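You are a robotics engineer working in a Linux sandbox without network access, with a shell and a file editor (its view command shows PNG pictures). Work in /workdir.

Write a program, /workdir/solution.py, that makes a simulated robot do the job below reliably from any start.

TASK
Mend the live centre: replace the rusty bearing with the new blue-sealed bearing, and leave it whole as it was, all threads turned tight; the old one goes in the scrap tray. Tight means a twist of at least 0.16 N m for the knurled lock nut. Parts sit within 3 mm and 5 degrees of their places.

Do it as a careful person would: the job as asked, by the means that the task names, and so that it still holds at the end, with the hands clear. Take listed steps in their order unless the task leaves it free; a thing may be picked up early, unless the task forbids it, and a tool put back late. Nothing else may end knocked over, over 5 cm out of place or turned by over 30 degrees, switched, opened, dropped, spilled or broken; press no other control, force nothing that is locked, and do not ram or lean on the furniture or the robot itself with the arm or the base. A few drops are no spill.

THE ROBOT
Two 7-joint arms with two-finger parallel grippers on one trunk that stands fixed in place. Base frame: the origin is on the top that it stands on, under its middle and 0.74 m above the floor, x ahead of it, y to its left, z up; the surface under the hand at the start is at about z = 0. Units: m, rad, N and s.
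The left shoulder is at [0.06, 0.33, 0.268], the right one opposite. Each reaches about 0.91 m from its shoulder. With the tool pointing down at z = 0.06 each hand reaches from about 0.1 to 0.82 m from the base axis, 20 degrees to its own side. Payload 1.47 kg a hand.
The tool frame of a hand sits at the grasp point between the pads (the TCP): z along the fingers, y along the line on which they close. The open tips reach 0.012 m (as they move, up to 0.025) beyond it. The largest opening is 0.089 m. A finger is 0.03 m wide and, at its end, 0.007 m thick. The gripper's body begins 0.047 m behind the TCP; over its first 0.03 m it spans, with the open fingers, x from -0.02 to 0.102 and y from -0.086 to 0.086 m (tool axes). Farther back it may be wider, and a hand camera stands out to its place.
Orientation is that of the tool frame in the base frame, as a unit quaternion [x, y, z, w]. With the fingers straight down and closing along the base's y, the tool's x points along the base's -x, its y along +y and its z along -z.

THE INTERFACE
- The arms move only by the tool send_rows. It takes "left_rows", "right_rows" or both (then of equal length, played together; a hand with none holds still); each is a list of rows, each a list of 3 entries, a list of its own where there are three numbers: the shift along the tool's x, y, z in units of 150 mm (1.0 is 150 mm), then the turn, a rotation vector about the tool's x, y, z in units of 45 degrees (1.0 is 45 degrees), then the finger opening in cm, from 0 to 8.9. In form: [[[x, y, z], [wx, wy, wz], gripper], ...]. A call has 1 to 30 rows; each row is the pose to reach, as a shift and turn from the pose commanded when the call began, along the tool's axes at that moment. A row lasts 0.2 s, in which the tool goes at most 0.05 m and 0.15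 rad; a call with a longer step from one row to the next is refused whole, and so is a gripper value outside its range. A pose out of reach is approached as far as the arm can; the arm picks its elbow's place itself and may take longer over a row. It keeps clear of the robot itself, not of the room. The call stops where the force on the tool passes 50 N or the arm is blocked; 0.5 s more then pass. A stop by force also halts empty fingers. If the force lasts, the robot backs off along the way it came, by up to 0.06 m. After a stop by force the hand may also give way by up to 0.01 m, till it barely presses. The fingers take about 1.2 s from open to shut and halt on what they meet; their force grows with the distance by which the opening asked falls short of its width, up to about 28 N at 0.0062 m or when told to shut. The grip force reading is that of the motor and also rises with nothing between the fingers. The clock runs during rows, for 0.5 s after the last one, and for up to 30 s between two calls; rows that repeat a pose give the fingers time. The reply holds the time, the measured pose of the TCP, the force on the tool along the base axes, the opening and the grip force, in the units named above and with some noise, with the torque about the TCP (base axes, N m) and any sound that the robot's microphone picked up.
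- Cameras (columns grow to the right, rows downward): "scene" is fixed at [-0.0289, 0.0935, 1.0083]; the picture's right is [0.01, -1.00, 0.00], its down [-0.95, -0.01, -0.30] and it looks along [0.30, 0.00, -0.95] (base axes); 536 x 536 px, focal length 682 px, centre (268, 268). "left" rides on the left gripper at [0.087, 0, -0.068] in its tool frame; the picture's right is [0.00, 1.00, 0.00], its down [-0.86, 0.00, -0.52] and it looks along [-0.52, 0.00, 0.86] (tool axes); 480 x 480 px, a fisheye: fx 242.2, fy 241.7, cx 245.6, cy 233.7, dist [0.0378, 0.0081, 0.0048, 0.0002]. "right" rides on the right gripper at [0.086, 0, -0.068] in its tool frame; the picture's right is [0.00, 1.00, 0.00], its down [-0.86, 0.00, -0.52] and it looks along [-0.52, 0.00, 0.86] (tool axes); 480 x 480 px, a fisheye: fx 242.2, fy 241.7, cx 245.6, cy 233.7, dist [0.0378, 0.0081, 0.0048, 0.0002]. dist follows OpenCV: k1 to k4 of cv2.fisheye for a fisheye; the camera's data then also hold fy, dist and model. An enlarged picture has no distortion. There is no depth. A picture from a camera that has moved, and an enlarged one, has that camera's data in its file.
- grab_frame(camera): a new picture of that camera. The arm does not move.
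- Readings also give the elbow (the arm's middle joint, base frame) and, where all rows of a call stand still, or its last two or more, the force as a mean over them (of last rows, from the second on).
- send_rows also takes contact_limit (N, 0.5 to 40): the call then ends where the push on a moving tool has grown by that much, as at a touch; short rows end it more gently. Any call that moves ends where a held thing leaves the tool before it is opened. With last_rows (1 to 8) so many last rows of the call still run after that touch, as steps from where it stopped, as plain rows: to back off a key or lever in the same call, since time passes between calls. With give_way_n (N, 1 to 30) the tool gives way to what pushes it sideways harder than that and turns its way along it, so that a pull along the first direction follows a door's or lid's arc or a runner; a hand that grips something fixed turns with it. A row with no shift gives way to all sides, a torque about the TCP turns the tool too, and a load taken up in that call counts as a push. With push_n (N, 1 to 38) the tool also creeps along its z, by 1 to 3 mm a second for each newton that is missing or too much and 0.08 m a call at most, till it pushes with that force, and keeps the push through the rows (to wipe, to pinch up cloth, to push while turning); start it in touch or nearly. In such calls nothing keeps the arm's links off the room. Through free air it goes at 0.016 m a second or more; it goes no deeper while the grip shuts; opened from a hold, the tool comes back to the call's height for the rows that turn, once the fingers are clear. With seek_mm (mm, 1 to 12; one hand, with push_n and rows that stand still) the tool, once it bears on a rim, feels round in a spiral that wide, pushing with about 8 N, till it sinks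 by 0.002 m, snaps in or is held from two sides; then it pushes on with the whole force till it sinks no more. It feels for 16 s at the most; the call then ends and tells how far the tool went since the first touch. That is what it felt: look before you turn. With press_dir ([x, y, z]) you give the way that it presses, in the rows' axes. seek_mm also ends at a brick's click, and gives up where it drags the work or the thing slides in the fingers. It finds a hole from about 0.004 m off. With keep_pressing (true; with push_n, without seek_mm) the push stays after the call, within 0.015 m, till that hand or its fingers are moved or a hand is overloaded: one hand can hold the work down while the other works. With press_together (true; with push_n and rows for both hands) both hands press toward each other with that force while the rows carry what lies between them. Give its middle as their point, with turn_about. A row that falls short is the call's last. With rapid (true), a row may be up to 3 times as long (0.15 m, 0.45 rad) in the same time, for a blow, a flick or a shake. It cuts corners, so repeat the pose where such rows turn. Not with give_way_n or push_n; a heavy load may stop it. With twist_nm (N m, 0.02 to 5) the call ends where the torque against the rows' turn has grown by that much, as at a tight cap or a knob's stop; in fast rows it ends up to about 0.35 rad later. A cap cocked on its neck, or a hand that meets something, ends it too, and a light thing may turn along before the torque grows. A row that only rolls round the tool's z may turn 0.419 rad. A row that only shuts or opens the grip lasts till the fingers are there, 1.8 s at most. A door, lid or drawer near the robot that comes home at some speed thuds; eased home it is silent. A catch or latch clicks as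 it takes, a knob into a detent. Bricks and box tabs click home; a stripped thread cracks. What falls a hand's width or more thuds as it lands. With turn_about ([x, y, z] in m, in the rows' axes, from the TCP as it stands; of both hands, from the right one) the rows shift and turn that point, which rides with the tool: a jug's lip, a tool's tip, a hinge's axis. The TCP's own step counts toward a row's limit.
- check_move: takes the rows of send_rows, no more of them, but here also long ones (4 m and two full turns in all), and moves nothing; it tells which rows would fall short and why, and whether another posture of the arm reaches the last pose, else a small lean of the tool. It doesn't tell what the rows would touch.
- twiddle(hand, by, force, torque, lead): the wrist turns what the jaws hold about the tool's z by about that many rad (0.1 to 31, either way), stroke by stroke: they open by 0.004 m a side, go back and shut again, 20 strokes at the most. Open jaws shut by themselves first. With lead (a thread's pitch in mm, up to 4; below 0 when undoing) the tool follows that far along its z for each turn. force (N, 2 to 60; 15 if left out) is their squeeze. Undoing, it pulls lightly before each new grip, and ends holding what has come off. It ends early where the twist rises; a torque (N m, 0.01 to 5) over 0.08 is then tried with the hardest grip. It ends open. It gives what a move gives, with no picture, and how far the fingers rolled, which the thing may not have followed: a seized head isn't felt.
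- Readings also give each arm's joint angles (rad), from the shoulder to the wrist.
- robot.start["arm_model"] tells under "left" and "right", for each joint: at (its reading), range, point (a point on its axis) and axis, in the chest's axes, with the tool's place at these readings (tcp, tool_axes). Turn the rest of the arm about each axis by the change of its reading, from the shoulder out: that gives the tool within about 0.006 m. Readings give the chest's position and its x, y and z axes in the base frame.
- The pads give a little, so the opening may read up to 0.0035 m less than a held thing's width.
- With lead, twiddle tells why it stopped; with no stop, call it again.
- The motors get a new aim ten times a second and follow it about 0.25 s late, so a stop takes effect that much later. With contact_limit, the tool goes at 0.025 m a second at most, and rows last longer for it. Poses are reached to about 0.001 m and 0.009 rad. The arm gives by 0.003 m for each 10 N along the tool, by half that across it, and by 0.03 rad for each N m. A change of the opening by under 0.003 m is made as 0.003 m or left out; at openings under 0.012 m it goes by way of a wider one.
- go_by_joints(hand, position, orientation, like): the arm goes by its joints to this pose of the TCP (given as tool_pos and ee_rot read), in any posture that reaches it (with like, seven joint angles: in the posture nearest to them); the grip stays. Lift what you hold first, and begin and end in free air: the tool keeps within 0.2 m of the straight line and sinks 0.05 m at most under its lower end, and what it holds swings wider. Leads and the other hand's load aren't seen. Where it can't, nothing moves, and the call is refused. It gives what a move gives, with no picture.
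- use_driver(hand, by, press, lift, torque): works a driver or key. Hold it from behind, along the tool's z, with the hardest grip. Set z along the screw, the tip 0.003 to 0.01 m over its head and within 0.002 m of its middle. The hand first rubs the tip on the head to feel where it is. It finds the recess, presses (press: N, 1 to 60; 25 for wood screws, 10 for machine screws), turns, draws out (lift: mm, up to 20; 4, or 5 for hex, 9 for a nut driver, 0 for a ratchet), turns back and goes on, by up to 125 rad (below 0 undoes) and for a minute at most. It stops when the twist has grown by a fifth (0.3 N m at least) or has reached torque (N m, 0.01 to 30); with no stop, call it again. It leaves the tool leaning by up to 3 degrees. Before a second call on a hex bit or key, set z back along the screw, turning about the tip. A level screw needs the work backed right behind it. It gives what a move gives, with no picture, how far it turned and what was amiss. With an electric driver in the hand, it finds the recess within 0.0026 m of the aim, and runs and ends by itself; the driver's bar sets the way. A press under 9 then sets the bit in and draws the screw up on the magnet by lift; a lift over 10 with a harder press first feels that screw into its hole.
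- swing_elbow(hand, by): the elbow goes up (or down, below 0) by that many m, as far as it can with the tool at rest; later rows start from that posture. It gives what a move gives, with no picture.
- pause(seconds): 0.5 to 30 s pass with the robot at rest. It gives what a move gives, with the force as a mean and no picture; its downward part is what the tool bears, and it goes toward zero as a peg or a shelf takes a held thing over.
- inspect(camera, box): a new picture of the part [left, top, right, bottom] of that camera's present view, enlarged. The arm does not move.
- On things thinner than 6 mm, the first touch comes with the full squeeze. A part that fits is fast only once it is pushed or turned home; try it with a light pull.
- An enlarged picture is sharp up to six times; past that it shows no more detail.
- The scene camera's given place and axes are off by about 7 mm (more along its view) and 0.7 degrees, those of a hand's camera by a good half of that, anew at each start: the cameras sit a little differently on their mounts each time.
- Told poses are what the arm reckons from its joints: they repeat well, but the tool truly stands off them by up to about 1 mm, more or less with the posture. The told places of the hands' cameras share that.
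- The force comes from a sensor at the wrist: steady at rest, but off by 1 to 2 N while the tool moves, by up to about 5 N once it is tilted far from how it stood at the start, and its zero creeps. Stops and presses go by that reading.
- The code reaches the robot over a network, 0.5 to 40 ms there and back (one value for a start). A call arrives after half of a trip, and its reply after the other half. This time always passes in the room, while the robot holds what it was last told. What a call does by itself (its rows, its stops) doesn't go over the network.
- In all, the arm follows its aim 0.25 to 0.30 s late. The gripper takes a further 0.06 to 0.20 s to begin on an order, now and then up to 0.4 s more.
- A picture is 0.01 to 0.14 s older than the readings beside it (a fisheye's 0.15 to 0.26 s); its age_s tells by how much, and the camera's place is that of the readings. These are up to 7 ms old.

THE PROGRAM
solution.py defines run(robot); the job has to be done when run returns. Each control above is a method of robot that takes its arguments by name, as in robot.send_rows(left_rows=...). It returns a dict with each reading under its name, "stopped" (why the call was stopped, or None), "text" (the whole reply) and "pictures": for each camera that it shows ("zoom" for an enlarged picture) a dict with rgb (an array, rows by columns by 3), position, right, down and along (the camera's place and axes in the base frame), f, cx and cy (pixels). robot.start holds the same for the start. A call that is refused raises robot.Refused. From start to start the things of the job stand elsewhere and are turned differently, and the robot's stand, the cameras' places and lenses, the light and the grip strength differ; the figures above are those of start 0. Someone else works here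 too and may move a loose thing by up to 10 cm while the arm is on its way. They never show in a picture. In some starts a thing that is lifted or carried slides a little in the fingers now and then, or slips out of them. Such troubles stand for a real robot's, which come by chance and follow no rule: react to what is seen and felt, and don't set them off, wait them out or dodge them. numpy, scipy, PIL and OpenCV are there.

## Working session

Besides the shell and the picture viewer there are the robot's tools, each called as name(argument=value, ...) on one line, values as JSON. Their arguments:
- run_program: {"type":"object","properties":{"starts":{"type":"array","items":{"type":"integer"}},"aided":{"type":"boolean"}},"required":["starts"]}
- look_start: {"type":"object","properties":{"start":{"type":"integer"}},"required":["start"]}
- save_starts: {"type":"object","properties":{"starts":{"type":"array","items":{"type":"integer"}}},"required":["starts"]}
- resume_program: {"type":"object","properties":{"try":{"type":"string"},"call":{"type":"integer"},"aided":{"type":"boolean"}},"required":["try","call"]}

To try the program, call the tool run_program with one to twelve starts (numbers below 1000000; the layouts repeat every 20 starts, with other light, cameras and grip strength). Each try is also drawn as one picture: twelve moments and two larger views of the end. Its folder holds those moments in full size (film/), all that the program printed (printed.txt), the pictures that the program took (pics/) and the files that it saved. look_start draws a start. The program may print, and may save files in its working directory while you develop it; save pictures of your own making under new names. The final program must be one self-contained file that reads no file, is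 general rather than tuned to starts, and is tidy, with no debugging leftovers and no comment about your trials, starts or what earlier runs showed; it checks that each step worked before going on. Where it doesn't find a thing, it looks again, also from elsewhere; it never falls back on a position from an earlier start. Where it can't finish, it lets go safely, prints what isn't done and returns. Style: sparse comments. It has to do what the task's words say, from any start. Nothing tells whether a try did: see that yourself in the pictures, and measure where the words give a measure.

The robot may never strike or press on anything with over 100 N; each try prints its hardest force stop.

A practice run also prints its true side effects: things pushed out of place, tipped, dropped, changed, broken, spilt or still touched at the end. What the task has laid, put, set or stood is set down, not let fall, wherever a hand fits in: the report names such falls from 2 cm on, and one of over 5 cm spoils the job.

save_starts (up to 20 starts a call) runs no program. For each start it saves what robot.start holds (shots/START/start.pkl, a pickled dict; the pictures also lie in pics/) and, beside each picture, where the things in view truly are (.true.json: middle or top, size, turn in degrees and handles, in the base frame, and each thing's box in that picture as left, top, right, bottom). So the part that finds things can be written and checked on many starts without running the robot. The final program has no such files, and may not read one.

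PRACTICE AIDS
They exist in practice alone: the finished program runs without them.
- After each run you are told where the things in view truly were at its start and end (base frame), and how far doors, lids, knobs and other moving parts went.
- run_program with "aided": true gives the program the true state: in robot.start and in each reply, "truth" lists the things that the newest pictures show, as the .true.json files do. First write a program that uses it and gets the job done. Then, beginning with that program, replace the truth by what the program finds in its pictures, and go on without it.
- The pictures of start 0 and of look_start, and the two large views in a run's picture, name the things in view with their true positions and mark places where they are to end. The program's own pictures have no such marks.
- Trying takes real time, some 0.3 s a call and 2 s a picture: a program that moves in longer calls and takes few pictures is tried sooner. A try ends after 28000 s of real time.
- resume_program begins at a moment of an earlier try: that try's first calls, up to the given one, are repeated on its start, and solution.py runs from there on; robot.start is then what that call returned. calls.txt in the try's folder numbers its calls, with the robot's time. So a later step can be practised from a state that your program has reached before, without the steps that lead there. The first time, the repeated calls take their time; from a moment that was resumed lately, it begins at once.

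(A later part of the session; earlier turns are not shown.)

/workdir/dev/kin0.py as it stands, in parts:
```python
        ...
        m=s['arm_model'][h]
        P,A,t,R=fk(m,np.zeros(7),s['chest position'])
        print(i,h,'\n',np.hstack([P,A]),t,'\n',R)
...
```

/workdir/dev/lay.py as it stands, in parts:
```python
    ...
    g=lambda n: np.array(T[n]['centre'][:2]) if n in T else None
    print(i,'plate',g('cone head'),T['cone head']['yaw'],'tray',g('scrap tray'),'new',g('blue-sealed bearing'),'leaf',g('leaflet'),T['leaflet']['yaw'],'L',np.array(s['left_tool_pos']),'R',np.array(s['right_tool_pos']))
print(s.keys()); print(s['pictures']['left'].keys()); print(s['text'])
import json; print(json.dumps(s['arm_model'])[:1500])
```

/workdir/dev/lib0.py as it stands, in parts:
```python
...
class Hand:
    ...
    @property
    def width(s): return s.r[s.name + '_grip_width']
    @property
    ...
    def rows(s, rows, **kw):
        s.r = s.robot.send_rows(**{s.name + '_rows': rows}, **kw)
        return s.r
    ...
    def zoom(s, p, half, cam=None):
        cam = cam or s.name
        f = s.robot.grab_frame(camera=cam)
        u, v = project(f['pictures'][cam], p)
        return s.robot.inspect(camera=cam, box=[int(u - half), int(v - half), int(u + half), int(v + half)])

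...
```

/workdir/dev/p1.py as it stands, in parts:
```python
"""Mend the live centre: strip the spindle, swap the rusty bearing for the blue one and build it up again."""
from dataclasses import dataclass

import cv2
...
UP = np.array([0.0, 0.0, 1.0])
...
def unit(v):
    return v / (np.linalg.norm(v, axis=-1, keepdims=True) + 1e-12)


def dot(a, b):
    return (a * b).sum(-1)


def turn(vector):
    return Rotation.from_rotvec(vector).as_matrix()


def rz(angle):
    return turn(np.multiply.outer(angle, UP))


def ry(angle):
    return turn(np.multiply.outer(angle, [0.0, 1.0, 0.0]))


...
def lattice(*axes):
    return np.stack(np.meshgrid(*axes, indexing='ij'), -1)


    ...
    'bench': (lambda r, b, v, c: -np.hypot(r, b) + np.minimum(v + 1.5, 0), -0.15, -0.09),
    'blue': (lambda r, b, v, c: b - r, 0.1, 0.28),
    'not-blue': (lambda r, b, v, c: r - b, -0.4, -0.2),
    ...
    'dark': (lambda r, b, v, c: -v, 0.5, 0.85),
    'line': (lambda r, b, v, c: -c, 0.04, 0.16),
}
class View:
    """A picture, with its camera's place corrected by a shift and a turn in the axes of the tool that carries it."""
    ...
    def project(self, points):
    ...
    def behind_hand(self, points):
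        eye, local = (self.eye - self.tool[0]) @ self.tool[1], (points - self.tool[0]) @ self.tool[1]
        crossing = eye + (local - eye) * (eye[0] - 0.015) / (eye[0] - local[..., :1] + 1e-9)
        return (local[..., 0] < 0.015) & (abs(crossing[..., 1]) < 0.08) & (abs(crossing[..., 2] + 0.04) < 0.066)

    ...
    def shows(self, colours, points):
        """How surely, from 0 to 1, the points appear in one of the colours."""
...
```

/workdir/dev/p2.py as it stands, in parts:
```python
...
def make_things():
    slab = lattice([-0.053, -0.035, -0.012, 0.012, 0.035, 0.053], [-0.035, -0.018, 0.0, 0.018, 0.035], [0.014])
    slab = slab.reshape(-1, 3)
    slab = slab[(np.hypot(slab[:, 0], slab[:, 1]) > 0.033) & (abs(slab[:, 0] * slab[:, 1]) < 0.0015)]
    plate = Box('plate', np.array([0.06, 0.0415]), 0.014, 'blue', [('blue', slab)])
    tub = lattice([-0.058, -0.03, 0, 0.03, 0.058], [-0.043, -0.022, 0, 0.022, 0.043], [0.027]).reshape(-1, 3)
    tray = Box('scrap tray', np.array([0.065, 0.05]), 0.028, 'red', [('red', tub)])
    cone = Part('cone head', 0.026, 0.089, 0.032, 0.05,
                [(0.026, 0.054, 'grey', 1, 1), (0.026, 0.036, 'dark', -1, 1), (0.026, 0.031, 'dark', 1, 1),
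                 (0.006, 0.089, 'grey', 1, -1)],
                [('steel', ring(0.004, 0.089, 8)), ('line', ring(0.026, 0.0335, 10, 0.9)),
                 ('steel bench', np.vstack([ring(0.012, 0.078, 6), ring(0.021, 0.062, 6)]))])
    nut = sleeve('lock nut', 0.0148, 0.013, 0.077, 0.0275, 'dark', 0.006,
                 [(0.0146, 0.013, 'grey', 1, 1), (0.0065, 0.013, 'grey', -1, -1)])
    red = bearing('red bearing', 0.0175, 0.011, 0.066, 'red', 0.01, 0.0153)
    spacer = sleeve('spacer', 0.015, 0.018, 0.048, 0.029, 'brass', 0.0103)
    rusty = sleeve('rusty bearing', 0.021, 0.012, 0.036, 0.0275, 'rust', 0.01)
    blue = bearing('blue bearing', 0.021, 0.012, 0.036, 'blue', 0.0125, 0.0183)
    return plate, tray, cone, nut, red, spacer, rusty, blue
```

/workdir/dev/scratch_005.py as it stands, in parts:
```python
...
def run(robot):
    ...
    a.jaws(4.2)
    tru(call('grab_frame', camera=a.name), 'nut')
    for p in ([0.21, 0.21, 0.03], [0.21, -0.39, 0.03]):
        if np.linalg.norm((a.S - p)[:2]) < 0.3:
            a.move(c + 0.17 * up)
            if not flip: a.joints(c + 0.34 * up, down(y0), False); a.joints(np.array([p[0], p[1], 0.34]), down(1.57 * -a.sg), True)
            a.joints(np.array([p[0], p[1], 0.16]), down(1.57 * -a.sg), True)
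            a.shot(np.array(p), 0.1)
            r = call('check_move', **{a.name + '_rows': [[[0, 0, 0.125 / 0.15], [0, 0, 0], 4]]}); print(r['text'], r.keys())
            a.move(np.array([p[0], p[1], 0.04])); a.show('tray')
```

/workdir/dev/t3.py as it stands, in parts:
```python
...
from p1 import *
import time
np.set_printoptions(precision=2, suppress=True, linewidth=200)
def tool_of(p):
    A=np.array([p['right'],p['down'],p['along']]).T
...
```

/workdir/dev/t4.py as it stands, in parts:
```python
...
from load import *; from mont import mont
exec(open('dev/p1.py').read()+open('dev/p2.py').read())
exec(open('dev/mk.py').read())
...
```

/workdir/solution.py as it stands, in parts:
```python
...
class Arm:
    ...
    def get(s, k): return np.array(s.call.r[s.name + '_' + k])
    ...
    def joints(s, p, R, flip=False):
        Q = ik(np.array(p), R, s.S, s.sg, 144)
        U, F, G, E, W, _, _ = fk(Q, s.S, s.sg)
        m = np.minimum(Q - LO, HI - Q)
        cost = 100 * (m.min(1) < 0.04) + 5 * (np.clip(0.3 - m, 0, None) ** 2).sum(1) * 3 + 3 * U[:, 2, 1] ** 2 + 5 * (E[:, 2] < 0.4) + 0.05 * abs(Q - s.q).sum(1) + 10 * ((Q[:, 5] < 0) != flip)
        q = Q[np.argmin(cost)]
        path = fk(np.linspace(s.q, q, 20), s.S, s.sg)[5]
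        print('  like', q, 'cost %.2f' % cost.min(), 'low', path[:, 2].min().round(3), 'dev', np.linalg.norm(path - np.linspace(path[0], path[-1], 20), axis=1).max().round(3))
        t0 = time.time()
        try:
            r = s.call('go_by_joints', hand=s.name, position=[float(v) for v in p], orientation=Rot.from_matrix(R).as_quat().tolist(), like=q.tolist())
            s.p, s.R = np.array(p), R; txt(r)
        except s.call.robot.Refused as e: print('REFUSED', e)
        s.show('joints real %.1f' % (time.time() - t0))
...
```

View /workdir/pics/m1.png

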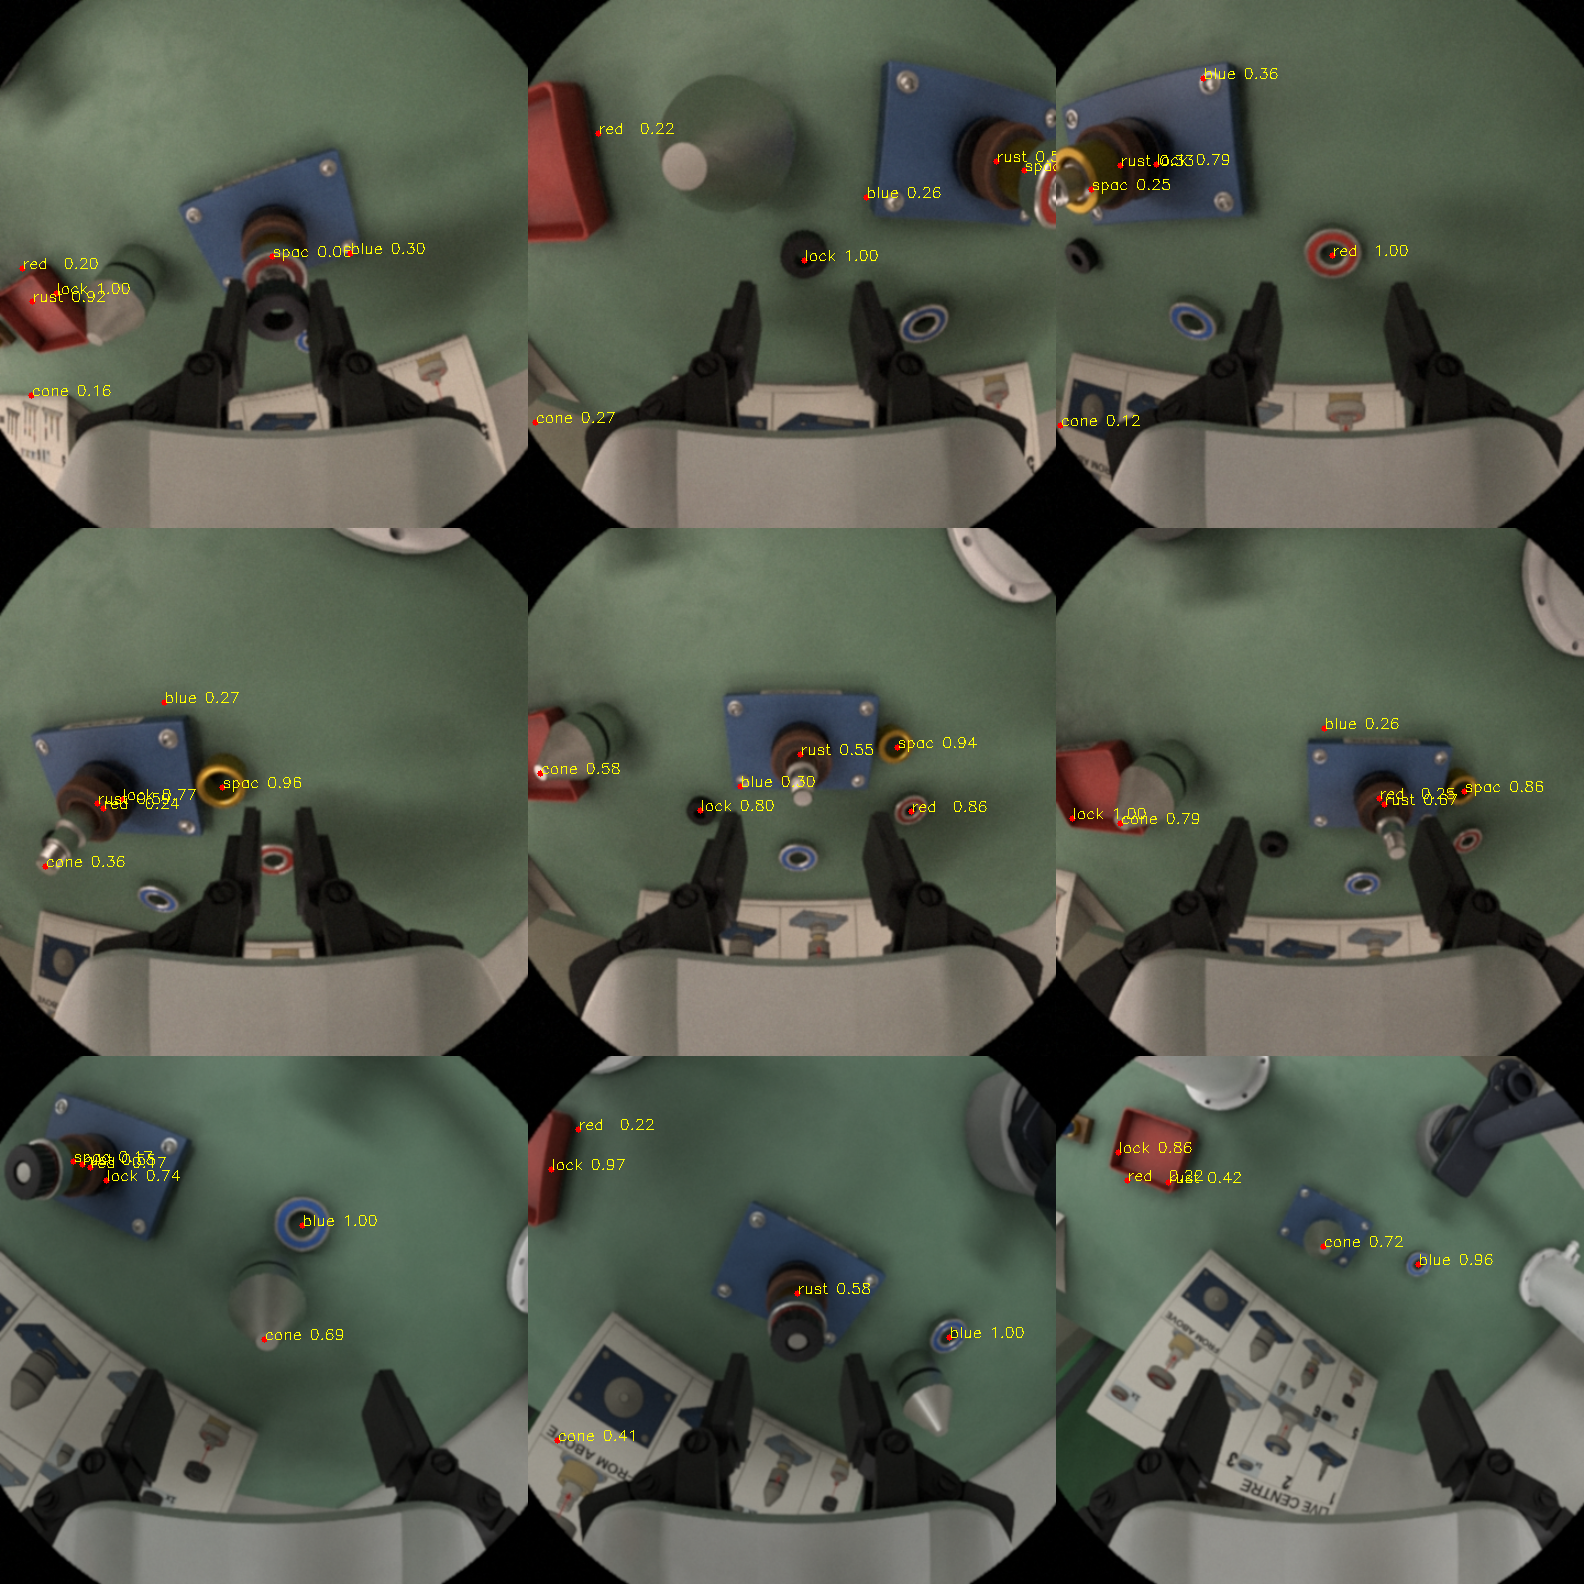

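```bash
cd /workdir; python3 - <<'E'
s=open('dev/p1.py').read()
s=s.replace("""    'line': (lambda""","""    'black': (lambda r, b, v, c: -v - 4 * np.maximum(np.maximum(abs(r - b), r) - 0.28, 0), 0.5, 0.8),
    'line': (lambda""")
open('dev/p1.py','w').write(s)
s=open('dev/p2.py').read()
s=s.replace("0.0275, 'dark', 0.006,","0.0275, 'black', 0.006,")
open('dev/p2.py','w').write(s)
E
cat > dev/p3.py <<'E'


# ---------------------------------------------------------------- the arms

UPPER, FORE, WRIST = np.array([[0.0525, 0, 0.293], [-0.0775, 0, 0.3425], [-0.076, 0, 0.2468]])
TIP = 0.025
WIDEST = 0.089


class Trouble(Exception):
    """The job cannot go on."""


class Mishap(Exception):
    """A step went wrong and may be tried again."""


class Link:
    """Passes calls on to the robot, keeps its newest readings and ends a job that runs on and on."""

    def __init__(self, robot):
        self.robot, self.readings, self.calls_left = robot, dict(robot.start), 1500

    def __call__(self, control, **arguments):
        self.calls_left -= 1
        if self.calls_left == 0:
            raise Trouble('too many attempts')
        reply = getattr(self.robot, control)(**arguments)
        self.readings.update(reply)
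        return reply


class Arm:
    def __init__(self, link, name):
        self.link, self.name = link, name
        self.sign = -1 if name == 'left' else 1
        self.shoulder = np.add(link.readings['chest position'], link.readings['arm_model'][name]['point'][0])
        self.pos, self.rot = self.pose()
        self.opening = min(float(self.read('grip_width')), WIDEST)
        self.mount = np.zeros(6)

    def read(self, name):
        return np.array(self.link.readings[f'{self.name}_{name}'])

    def pose(self):
        return self.read('tool_pos'), Rotation.from_quat(self.read('ee_rot')).as_matrix()

    def posture(self, pos, rot):
        """The joint angles that reach the poses with the elbow upright, or NaN."""
        upper, fore = np.linalg.norm(UPPER), np.linalg.norm(FORE)
        crank, kink = np.arctan2(UPPER[0], UPPER[2]), np.arctan2(FORE[0], FORE[2])
        along = rot[..., 2]
        ahead = unit(np.cross(np.cross(UP, pos - self.shoulder), along))
        for _ in range(8):
            wrist = pos - WRIST[2] * along - WRIST[0] * ahead - self.shoulder
            cosine = (dot(wrist, wrist) - upper ** 2 - fore ** 2) / (2 * upper * fore)
            bend = np.arccos(np.clip(cosine, -1, 1))
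            heading = np.arctan2(wrist[..., 1], wrist[..., 0])
            lean = np.arccos(unit(wrist)[..., 2]) - crank - np.arctan2(fore * np.sin(bend), upper + fore * cosine)
            forearm = rz(heading) @ ry(lean + bend + crank - kink)
            side = unit(np.cross(forearm[..., 2], along))
            ahead = np.cross(side, along)
        x, y, z = np.moveaxis((along[..., None, :] @ forearm)[..., 0, :], -1, 0)
        roll = np.arctan2(-dot(side, rot[..., 0]), -dot(ahead, rot[..., 0]))
        joints = np.stack([self.sign * heading, lean, 0 * lean, bend + crank - kink, self.sign * np.arctan2(y, x),
                           np.arccos(np.clip(z, -1, 1)), self.sign * roll], -1)
        return np.where((cosine < 0.97)[..., None], joints, np.nan)

    def chain(self, joints):
        """The places of elbow, wrist and tool, and the tool's axes."""
        q = np.moveaxis(np.nan_to_num(joints), -1, 0)
        upper = rz(self.sign * q[0]) @ ry(q[1]) @ rz(self.sign * q[2])
        fore = upper @ ry(q[3])
        last = fore @ rz(self.sign * q[4]) @ ry(q[5])
        elbow = self.shoulder + upper @ UPPER
        wrist = elbow + fore @ FORE
        return elbow, wrist, wrist + last @ WRIST, last @ rz(self.sign * q[6] + np.pi)

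    def spheres(self, joints, opening, load=()):
        """Middles and radii of balls that cover the hand's load, the fingertips, the rest of the hand and the arm."""
        elbow, wrist, pos, rot = self.chain(joints)
        half = opening / 2
        hand = [*load, *[(x, s * (half + 0.004), 0.017, 0.007) for x in (-0.009, 0.009) for s in (-1, 1)],
                *[(0, s * y, z, r) for s in (-1, 1) for y, z, r in
                  ((half + 0.008, -0.008, 0.016), (half + 0.02, -0.045, 0.022), (0.035, -0.08, 0.034))],
                (0.055, 0, -0.09, 0.022), (0.1, 0, -0.083, 0.028), (-0.04, 0, -0.092, 0.024),
                (0, 0, -0.14, 0.042), (0, 0, -0.2, 0.045), (0, 0, -0.26, 0.045)]
        hand = np.array(hand)
        middles = pos[..., None, :] + hand[:, :3] @ np.swapaxes(rot, -1, -2)
        links = np.stack([wrist + share * (elbow - wrist) for share in (0, 0.33, 0.67, 1)], -2)
        return np.concatenate([middles, links], -2), np.concatenate([hand[:, 3], [0.06, 0.06, 0.07, 0.08]])

    def rows(self, poses):
        return [[(self.rot.T @ (pos - self.pos) / 0.15).tolist(),
                 (Rotation.from_matrix(self.rot.T @ rot).as_rotvec() / (np.pi / 4)).tolist(), float(100 * opening)]
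                for pos, rot, opening in poses]

    def is_at(self, pos, rot):
        at, axes = self.pose()
        return np.linalg.norm(at - pos) < 0.005 and Rotation.from_matrix(rot.T @ axes).magnitude() < 0.04

    def follow(self, poses, **options):
        """Plays poses (place, axes, opening) and keeps track of the commanded one. Returns whether all were reached."""
        reply = self.link('send_rows', **{f'{self.name}_rows': self.rows(poses)}, **options)
        pos, rot, self.opening = poses[-1]
        arrived = not reply['stopped'] and self.is_at(pos, rot)
        at, axes = self.pose()
        if arrived and 'push_n' not in options:
            self.pos, self.rot = pos, rot
        elif 'measured' in (reply['stopped'] or '') or np.linalg.norm((at - pos)[:2]) > 0.0015:
            self.pos, self.rot = at, axes
        else:
            self.pos = pos + UP * (at - pos)
            self.rot = rz(Rotation.from_matrix(axes @ rot.T).as_rotvec()[2]) @ rot
        return arrived

    def line(self, pos, rot=None, step=0.03, **options):
        rot = self.rot if rot is None else rot
        way = Rotation.from_matrix(rot @ self.rot.T).as_rotvec()
        count = int(max(np.linalg.norm(pos - self.pos) / step, np.linalg.norm(way) / 0.14)) + 1
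        poses = [(self.pos + share * (pos - self.pos), turn(share * way) @ self.rot, self.opening)
                 for share in np.arange(1, count + 1) / count]
        return all(self.follow(poses[k:k + 30], **options) for k in range(0, count, 30))

    def still(self, count=2, opening=None, **options):
        return self.follow([(self.pos, self.rot, self.opening if opening is None else opening)] * count, **options)

    def can_play(self, poses):
        reply = self.link('check_move', **{f'{self.name}_rows': self.rows(poses)})
        return 'every row is in reach' in reply['text']

    def swing(self, pos, rot):
        try:
            reply = self.link('go_by_joints', hand=self.name, position=pos.tolist(),
                              orientation=Rotation.from_matrix(rot).as_quat().tolist(),
                              like=self.posture(pos, rot).tolist())
        except self.link.robot.Refused:
            return False
        arrived = not reply['stopped'] and self.is_at(pos, rot)
        self.pos, self.rot = (pos, rot) if arrived else self.pose()
        return arrived

    def look(self):
        time.sleep(0.25)
        return View(self.link('grab_frame', camera=self.name)['pictures'][self.name], self.pose(), self.mount)

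    def zoom(self, view, middle, radius):
        """An enlarged picture of a ball that lies in the present view."""
        half = np.clip(view.picture['f'] * radius / np.linalg.norm(middle - view.eye), 30, 170)
        size = view.picture['rgb'].shape[0]
        column, row = np.clip(view.project(middle), half, size - half - 1)
        box = [int(edge) for edge in (column - half, row - half, column + half, row + half)]
        picture = self.link('inspect', camera=self.name, box=box)['pictures']['zoom']
        return View(picture, view.tool, self.mount, view.bench)


# ---------------------------------------------------------------- the room

def distance(points, solid):
    """Distance to a box or cylinder given as (middle, axes, half sizes, radius about its z)."""
    middle, frame, half, radius = solid
    out = abs((points - middle) @ frame) - half
    across = np.hypot(np.maximum(out[..., 0], 0), np.maximum(out[..., 1], 0)) - radius
    outside = np.hypot(np.maximum(across, 0), np.maximum(out[..., 2], 0))
    return outside + np.minimum(np.maximum(across, out[..., 2]), 0)


def rod(start, end, radius):
    start, end = np.array(start, float), np.array(end, float)
    frame = Rotation.align_vectors([unit(end - start)], [UP])[0].as_matrix()
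    return (start + end) / 2, frame, np.array([0, 0, np.linalg.norm(end - start) / 2]), radius


class Room:
    """The space over the bench. A cell counts as free once the bench has been seen through it."""
    CELL, TALLEST = 0.01, 0.28

    def __init__(self, middle, arms):
        across = np.arange(-0.6, 0.6, self.CELL)
        self.cells = lattice(middle[0] + across, middle[1] + across, np.arange(0.005, self.TALLEST + 0.02, self.CELL))
        self.free = self.cells[..., 2] > self.TALLEST
        self.field = None
        self.floor = lattice(middle[0] + 2 * across, middle[1] + 2 * across, [0.0])[:, :, 0]
        self.bench = np.zeros(self.floor.shape[:2], np.uint8)
        self.walls = []
        self.solids = [rod([0, 0, 0], [0, 0, 0.04], 0.05), rod([0, 0, 0.04], [-0.2, 0, 0.8], 0.022),
                       (np.array([-0.022, 0, 0.09]), np.eye(3), np.array([0.098, 0.025, 0.015]), 0.0)]
        for arm in arms:
            self.solids += [rod(arm.shoulder * [1, 1, 0], arm.shoulder, 0.05),
                            rod(arm.shoulder - 0.07 * UP, arm.shoulder + 0.05 * UP, 0.085)]

    def add_view(self, view):
        self.bench |= view.shows('bench', self.floor) > 0.5
        if view.picture.get('model') == 'fisheye':
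            hidden = self.cells[~self.free]
            self.free[~self.free] = (view.shows('open', hidden) > 0.5) & ~view.behind_hand(hidden)
            self.field = None

    def account_for(self, solid):
        self.free |= distance(self.cells, solid) < 0.015
        self.field = None

    def raise_walls(self, plate, arms):
        """Where the bench is last seen on either side, a wall may stand."""
        seen = self.floor[cv2.morphologyEx(self.bench, cv2.MORPH_OPEN, np.ones((3, 3), np.uint8)) > 0]
        self.walls = [(way, max((seen @ way).max(initial=-9) + 0.03, *[arm.shoulder @ way + 0.18 for arm in arms]))
                      for way in (plate.frame[:, 0], -plate.frame[:, 0])]

    def gap(self, points):
        if self.field is None:
            self.field = self.CELL * (distance_transform_edt(self.free) - distance_transform_edt(~self.free) - 0.5)
        index = (points - self.cells[0, 0, 0]) / self.CELL
        gap = map_coordinates(self.field, np.moveaxis(index, -1, 0), order=1, mode='nearest')
        gap = gap + np.maximum(points[..., 2] - self.cells[0, 0, -1, 2], 0)
        return np.min([gap, *[distance(points, solid) for solid in self.solids],
                       *[offset - points @ way - 0.07 for way, offset in self.walls]], 0)
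E
python3 - <<'E'
s=open('/workdir/dev/p1.py').read()
s=s.replace("from dataclasses import dataclass\n","import time\nfrom dataclasses import dataclass\n")
s=s.replace("""    'blue': (lambda""","""    'open': (lambda r, b, v, c: cv2.erode(-np.hypot(r, b) + np.minimum(v + 1.5, 0), np.ones((5, 5))), -0.16, -0.12),
    'blue': (lambda""",1)
s=s.replace("""    return Rotation.from_rotvec(vector).as_matrix()
""","""    return Rotation.from_rotvec(np.reshape(vector, (-1, 3))).as_matrix().reshape(*np.shape(vector), 3)
""")
open('/workdir/dev/p1.py','w').write(s)
E
grep -h "stopped" runs/00[345]*/printed.txt | sed 's/.*stopped/stopped/' | sort | uniq -c | sort -rn | head -20 | cut -c1-330; grep -h "commanded" runs/00[2345]*/printed.txt | grep -o "stopped[^|]*commanded[^|]*" | sed 's/row [0-9]*/row N/' | sort | uniq -c | sort -rn | head | cut -c1-300
```

```text
      4 stopped in row 7 (left hand): the force on the tool changed by as much as was asked; the commanded pose now lies on the row's line, as far along as the tool got
      3 stopped in row 11 (left hand): the force on the tool changed by as much as was asked; the commanded pose now lies on the row's line, as far along as the tool got
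      2 stopped', 'text', 'every row is in reach', 'truth', 'pictures'])
      2 stopped in row 9 (left hand): the force on the tool changed by as much as was asked; the commanded pose now lies on the row's line, as far along as the tool got
      2 stopped in row 8 (right hand): the force on the tool changed by as much as was asked; the commanded pose now lies on the row's line, as far along as the tool got
      2 stopped (left hand): the arm was blocked (forearm on something outside); the commanded pose is now the measured one
      1 stopped: it has come off its thread and is still held
      1 stopped in row 6 (left hand): the force on the tool passed its limit at 62 N (the readings are from after the stop); the commanded pose is now the measured one
      1 stopped in row 29 (left hand): the force on the tool changed by as much as was asked; the commanded pose now lies on the row's line, as far along as the tool got
      1 stopped in row 2 (left hand): the force on the tool changed by as much as was asked; the commanded pose now lies on the row's line, as far along as the tool got
      1 stopped in row 14 (left hand): the force on the tool changed by as much as was asked; the commanded pose now lies on the row's line, as far along as the tool got
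      1 stopped in row 13 (left hand): the force on the tool changed by as much as was asked; the commanded pose now lies on the row's line, as far along as the tool got
      1 stopped in row 1 (left hand): the held thing left the tool; the commanded pose is now the measured one
     15 stopped in row N (left hand): the force on the tool changed by as much as was asked; the commanded pose now lies on the row's line, as far along as the tool got
      2 stopped in row N (right hand): the force on the tool changed by as much as was asked; the commanded pose now lies on the row's line, as far along as the tool got
      2 stopped (left hand): the arm was blocked (forearm on something outside); the commanded pose is now the measured one
      1 stopped in row N (left hand): the held thing left the tool; the commanded pose is now the measured one
      1 stopped in row N (left hand): the force on the tool passed its limit at 62 N (the readings are from after the stop); the commanded pose is now the measured one
```

```bash
cd /workdir; ls; ls dev; wc -l dev/p*.py; cat dev/p1.py
```

```text
dev
pics
runs
shots
solution.py
start0
col.py
kin0.py
kin1.py
lay.py
lib0.py
load.py
mk.py
mont.py
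p1.py
p2.py
p3.py
scratch_005.py
t1.py
t2.py
t3.py
t4.py
t5.py
t6.py
trunk.py
trunk2.py
wall.py
  159 dev/p1.py
  108 dev/p2.py
  216 dev/p3.py
  483 total
"""Mend the live centre: strip the spindle, swap the rusty bearing for the blue one and build it up again."""
import time
from dataclasses import dataclass

import cv2
import numpy as np
from scipy.ndimage import distance_transform_edt, map_coordinates
from scipy.optimize import least_squares
from scipy.spatial.transform import Rotation

UP = np.array([0.0, 0.0, 1.0])
DOWN = np.diag([-1.0, 1.0, -1.0])


def unit(v):
    return v / (np.linalg.norm(v, axis=-1, keepdims=True) + 1e-12)


def dot(a, b):
    return (a * b).sum(-1)


def turn(vector):
    return Rotation.from_rotvec(np.reshape(vector, (-1, 3))).as_matrix().reshape(*np.shape(vector), 3)


def rz(angle):
    return turn(np.multiply.outer(angle, UP))


def ry(angle):
    return turn(np.multiply.outer(angle, [0.0, 1.0, 0.0]))


def ring(radius, z=0.0, count=12, span=np.pi):
    angles = (np.arange(count) + 0.5) / count * 2 * span - span
    return np.stack([radius * np.cos(angles), radius * np.sin(angles), np.full(count, z)], 1)


def lattice(*axes):
    return np.stack(np.meshgrid(*axes, indexing='ij'), -1)


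# ---------------------------------------------------------------- seeing

# A colour is a measure of red, blue, lightness and local contrast, taken against the green bench, and the span over
# which it sets in.
COLOURS = {
    'bench': (lambda r, b, v, c: -np.hypot(r, b) + np.minimum(v + 1.5, 0), -0.15, -0.09),
    'open': (lambda r, b, v, c: cv2.erode(-np.hypot(r, b) + np.minimum(v + 1.5, 0), np.ones((5, 5))), -0.16, -0.12),
    'blue': (lambda r, b, v, c: b - r, 0.1, 0.28),
    'not-blue': (lambda r, b, v, c: r - b, -0.4, -0.2),
    'red': (lambda r, b, v, c: r + np.minimum(b, 0), 0.35, 0.55),
    'not-red': (lambda r, b, v, c: -r, -0.65, -0.45),
    'brass': (lambda r, b, v, c: -b, 0.2, 0.45),
    'rust': (lambda r, b, v, c: np.minimum(r - b, 0.95 - r + b), 0.15, 0.3),
    'grey': (lambda r, b, v, c: r + b, 0.08, 0.22),
    'steel': (lambda r, b, v, c: -np.hypot(r - 0.22, b - 0.14) + np.minimum(v + 0.6, 0), -0.2, -0.13),
    'dark': (lambda r, b, v, c: -v, 0.5, 0.85),
    'black': (lambda r, b, v, c: -v - 4 * np.maximum(np.maximum(abs(r - b), r) - 0.28, 0), 0.5, 0.8),
    'line': (lambda r, b, v, c: -c, 0.04, 0.16),
}


class View:
    """A picture, with its camera's place corrected by a shift and a turn in the axes of the tool that carries it."""

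    def __init__(self, picture, tool=(np.full(3, 9.0), np.eye(3)), mount=np.zeros(6), bench=None):
        logs = np.log(cv2.GaussianBlur(picture['rgb'].astype(np.float32), (0, 0), 0.7) + 8)
        tint = np.dstack([logs[..., 0] - logs[..., 1], logs[..., 2] - logs[..., 1], logs[..., 1]])
        if bench is None:
            green = (tint[..., 0] < -0.08) & (tint[..., 0] + tint[..., 1] < -0.2) & (tint[..., 1] < -0.03)
            green &= tint[..., 2] > 3.5
            bench = np.median(tint[green], 0) if green.sum() > 300 else np.array([-0.17, -0.17, 4.9])
        self.picture, self.tool, self.bench = picture, tool, bench
        self.tint = [*np.moveaxis(tint - bench, -1, 0), tint[..., 2] - cv2.GaussianBlur(tint[..., 2], (0, 0), 4)]
        self.layers = {}
        self.remount(mount)

    def remount(self, mount):
        told = np.array([self.picture[k] for k in ('right', 'down', 'along')]).T
        self.eye = np.array(self.picture['position']) + self.tool[1] @ mount[:3]
        self.axes = turn(self.tool[1] @ mount[3:]) @ told

    def project(self, points):
        x, y, z = np.moveaxis((points - self.eye) @ self.axes, -1, 0)
        lens = self.picture
        if lens.get('model') == 'fisheye':
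            off = np.hypot(x, y) + 1e-12
            angle = np.minimum(np.arctan2(off, z), 1.6)
            scale = angle * np.polyval([*lens['dist'][::-1], 1], angle ** 2) / off
        else:
            scale = 1 / np.maximum(z, 1e-4)
        return np.stack([lens['cx'] + lens['f'] * scale * x, lens['cy'] + lens.get('fy', lens['f']) * scale * y], -1)

    def behind_hand(self, points):
        eye, local = (self.eye - self.tool[0]) @ self.tool[1], (points - self.tool[0]) @ self.tool[1]
        crossing = eye + (local - eye) * (eye[0] - 0.015) / (eye[0] - local[..., :1] + 1e-9)
        return (local[..., 0] < 0.015) & (abs(crossing[..., 1]) < 0.08) & (abs(crossing[..., 2] + 0.04) < 0.066)

    def measure(self, colour, points):
        if colour not in self.layers:
            self.layers[colour] = COLOURS[colour][0](*self.tint)
        column, row = np.moveaxis(self.project(points) - 0.5, -1, 0)
        return map_coordinates(self.layers[colour], [row, column], order=1, cval=np.nan)

    def shows(self, colours, points):
        """How surely, from 0 to 1, the points appear in one of the colours."""
        sure = 0.0
        for colour in colours.split():
            _, low, high = COLOURS[colour]
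            sure = np.fmax(sure, (self.measure(colour, points) - low) / (high - low))
        return np.minimum(sure, 1)


def scan(view, thing, bases, frames):
    """Of the given poses, the one at which the thing's probe points show their colours best: score, base, frame."""
    colour, points = thing.probes[0]
    rough = view.shows(colour, bases[:, None] + points[::4] @ frames.transpose(0, 2, 1)).mean(1)
    keep = (rough > 0.3) & ~view.behind_hand(bases + thing.height * frames[:, :, 2])
    score = np.ones(len(bases))
    for colour, points in thing.probes:
        bases, frames, score = bases[keep], frames[keep], score[keep]
        score = score * view.shows(colour, bases[:, None] + points @ frames.transpose(0, 2, 1)).mean(1)
        keep = score > 0.15
    if not keep.any():
        return 0.0, None, None
    score = score * view.shows(thing.ground, thing.outskirts(bases, frames, view.eye)).mean(1)
    best = np.argmax(score)
    close = (score > score[best] - 0.03) & (np.linalg.norm(bases - bases[best], axis=1) < 0.02)
    return score[best], bases[close].mean(0), frames[best]


def fit(model, start, spread, reaches):
    """Moves a model's edges onto those in its views. Returns its parameters and the share of edges that match."""
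    x, share = np.array(start, float), 0.0
    for reach in reaches:
        steps = np.linspace(-reach, reach, 41)
        marks = []
        for view, points, outward, along, colour, seen in model(x):
            across = unit(np.cross(unit(points - view.eye), along))
            across *= np.sign(dot(across, outward))[:, None]
            values = view.measure(colour, points[:, None] + steps[:, None] * across[:, None])
            falls = np.nan_to_num(values[:, :-4] - values[:, 4:])
            pick = np.argmax(falls * np.exp(-0.5 * (steps[2:-2] / reach) ** 2), 1)
            strength = falls[np.arange(len(pick)), pick] / (COLOURS[colour][2] - COLOURS[colour][1])
            rays = unit(points + steps[2:-2][pick, None] * across - view.eye) @ view.axes
            marks.append((rays, seen * np.clip(4 * strength - 0.2, 0, 1), seen & np.isfinite(values[:, 20])))

        def misses(x):
            return np.concatenate([dot(points - view.eye, unit(np.cross(rays @ view.axes.T, along)))
                                   for (view, points, _, along, _, _), (rays, _, _) in zip(model(x), marks)])

        weights = np.concatenate([mark[1] for mark in marks])
        scale = reach / 6
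        x = least_squares(lambda x: np.concatenate([misses(x) * weights / scale, (x - start) / spread]), x,
                          loss='cauchy', x_scale=spread, max_nfev=12).x
        share = (weights * (abs(misses(x)) < reach / 2)).sum() / max(sum(mark[2].sum() for mark in marks), 1)
    return x, share
```

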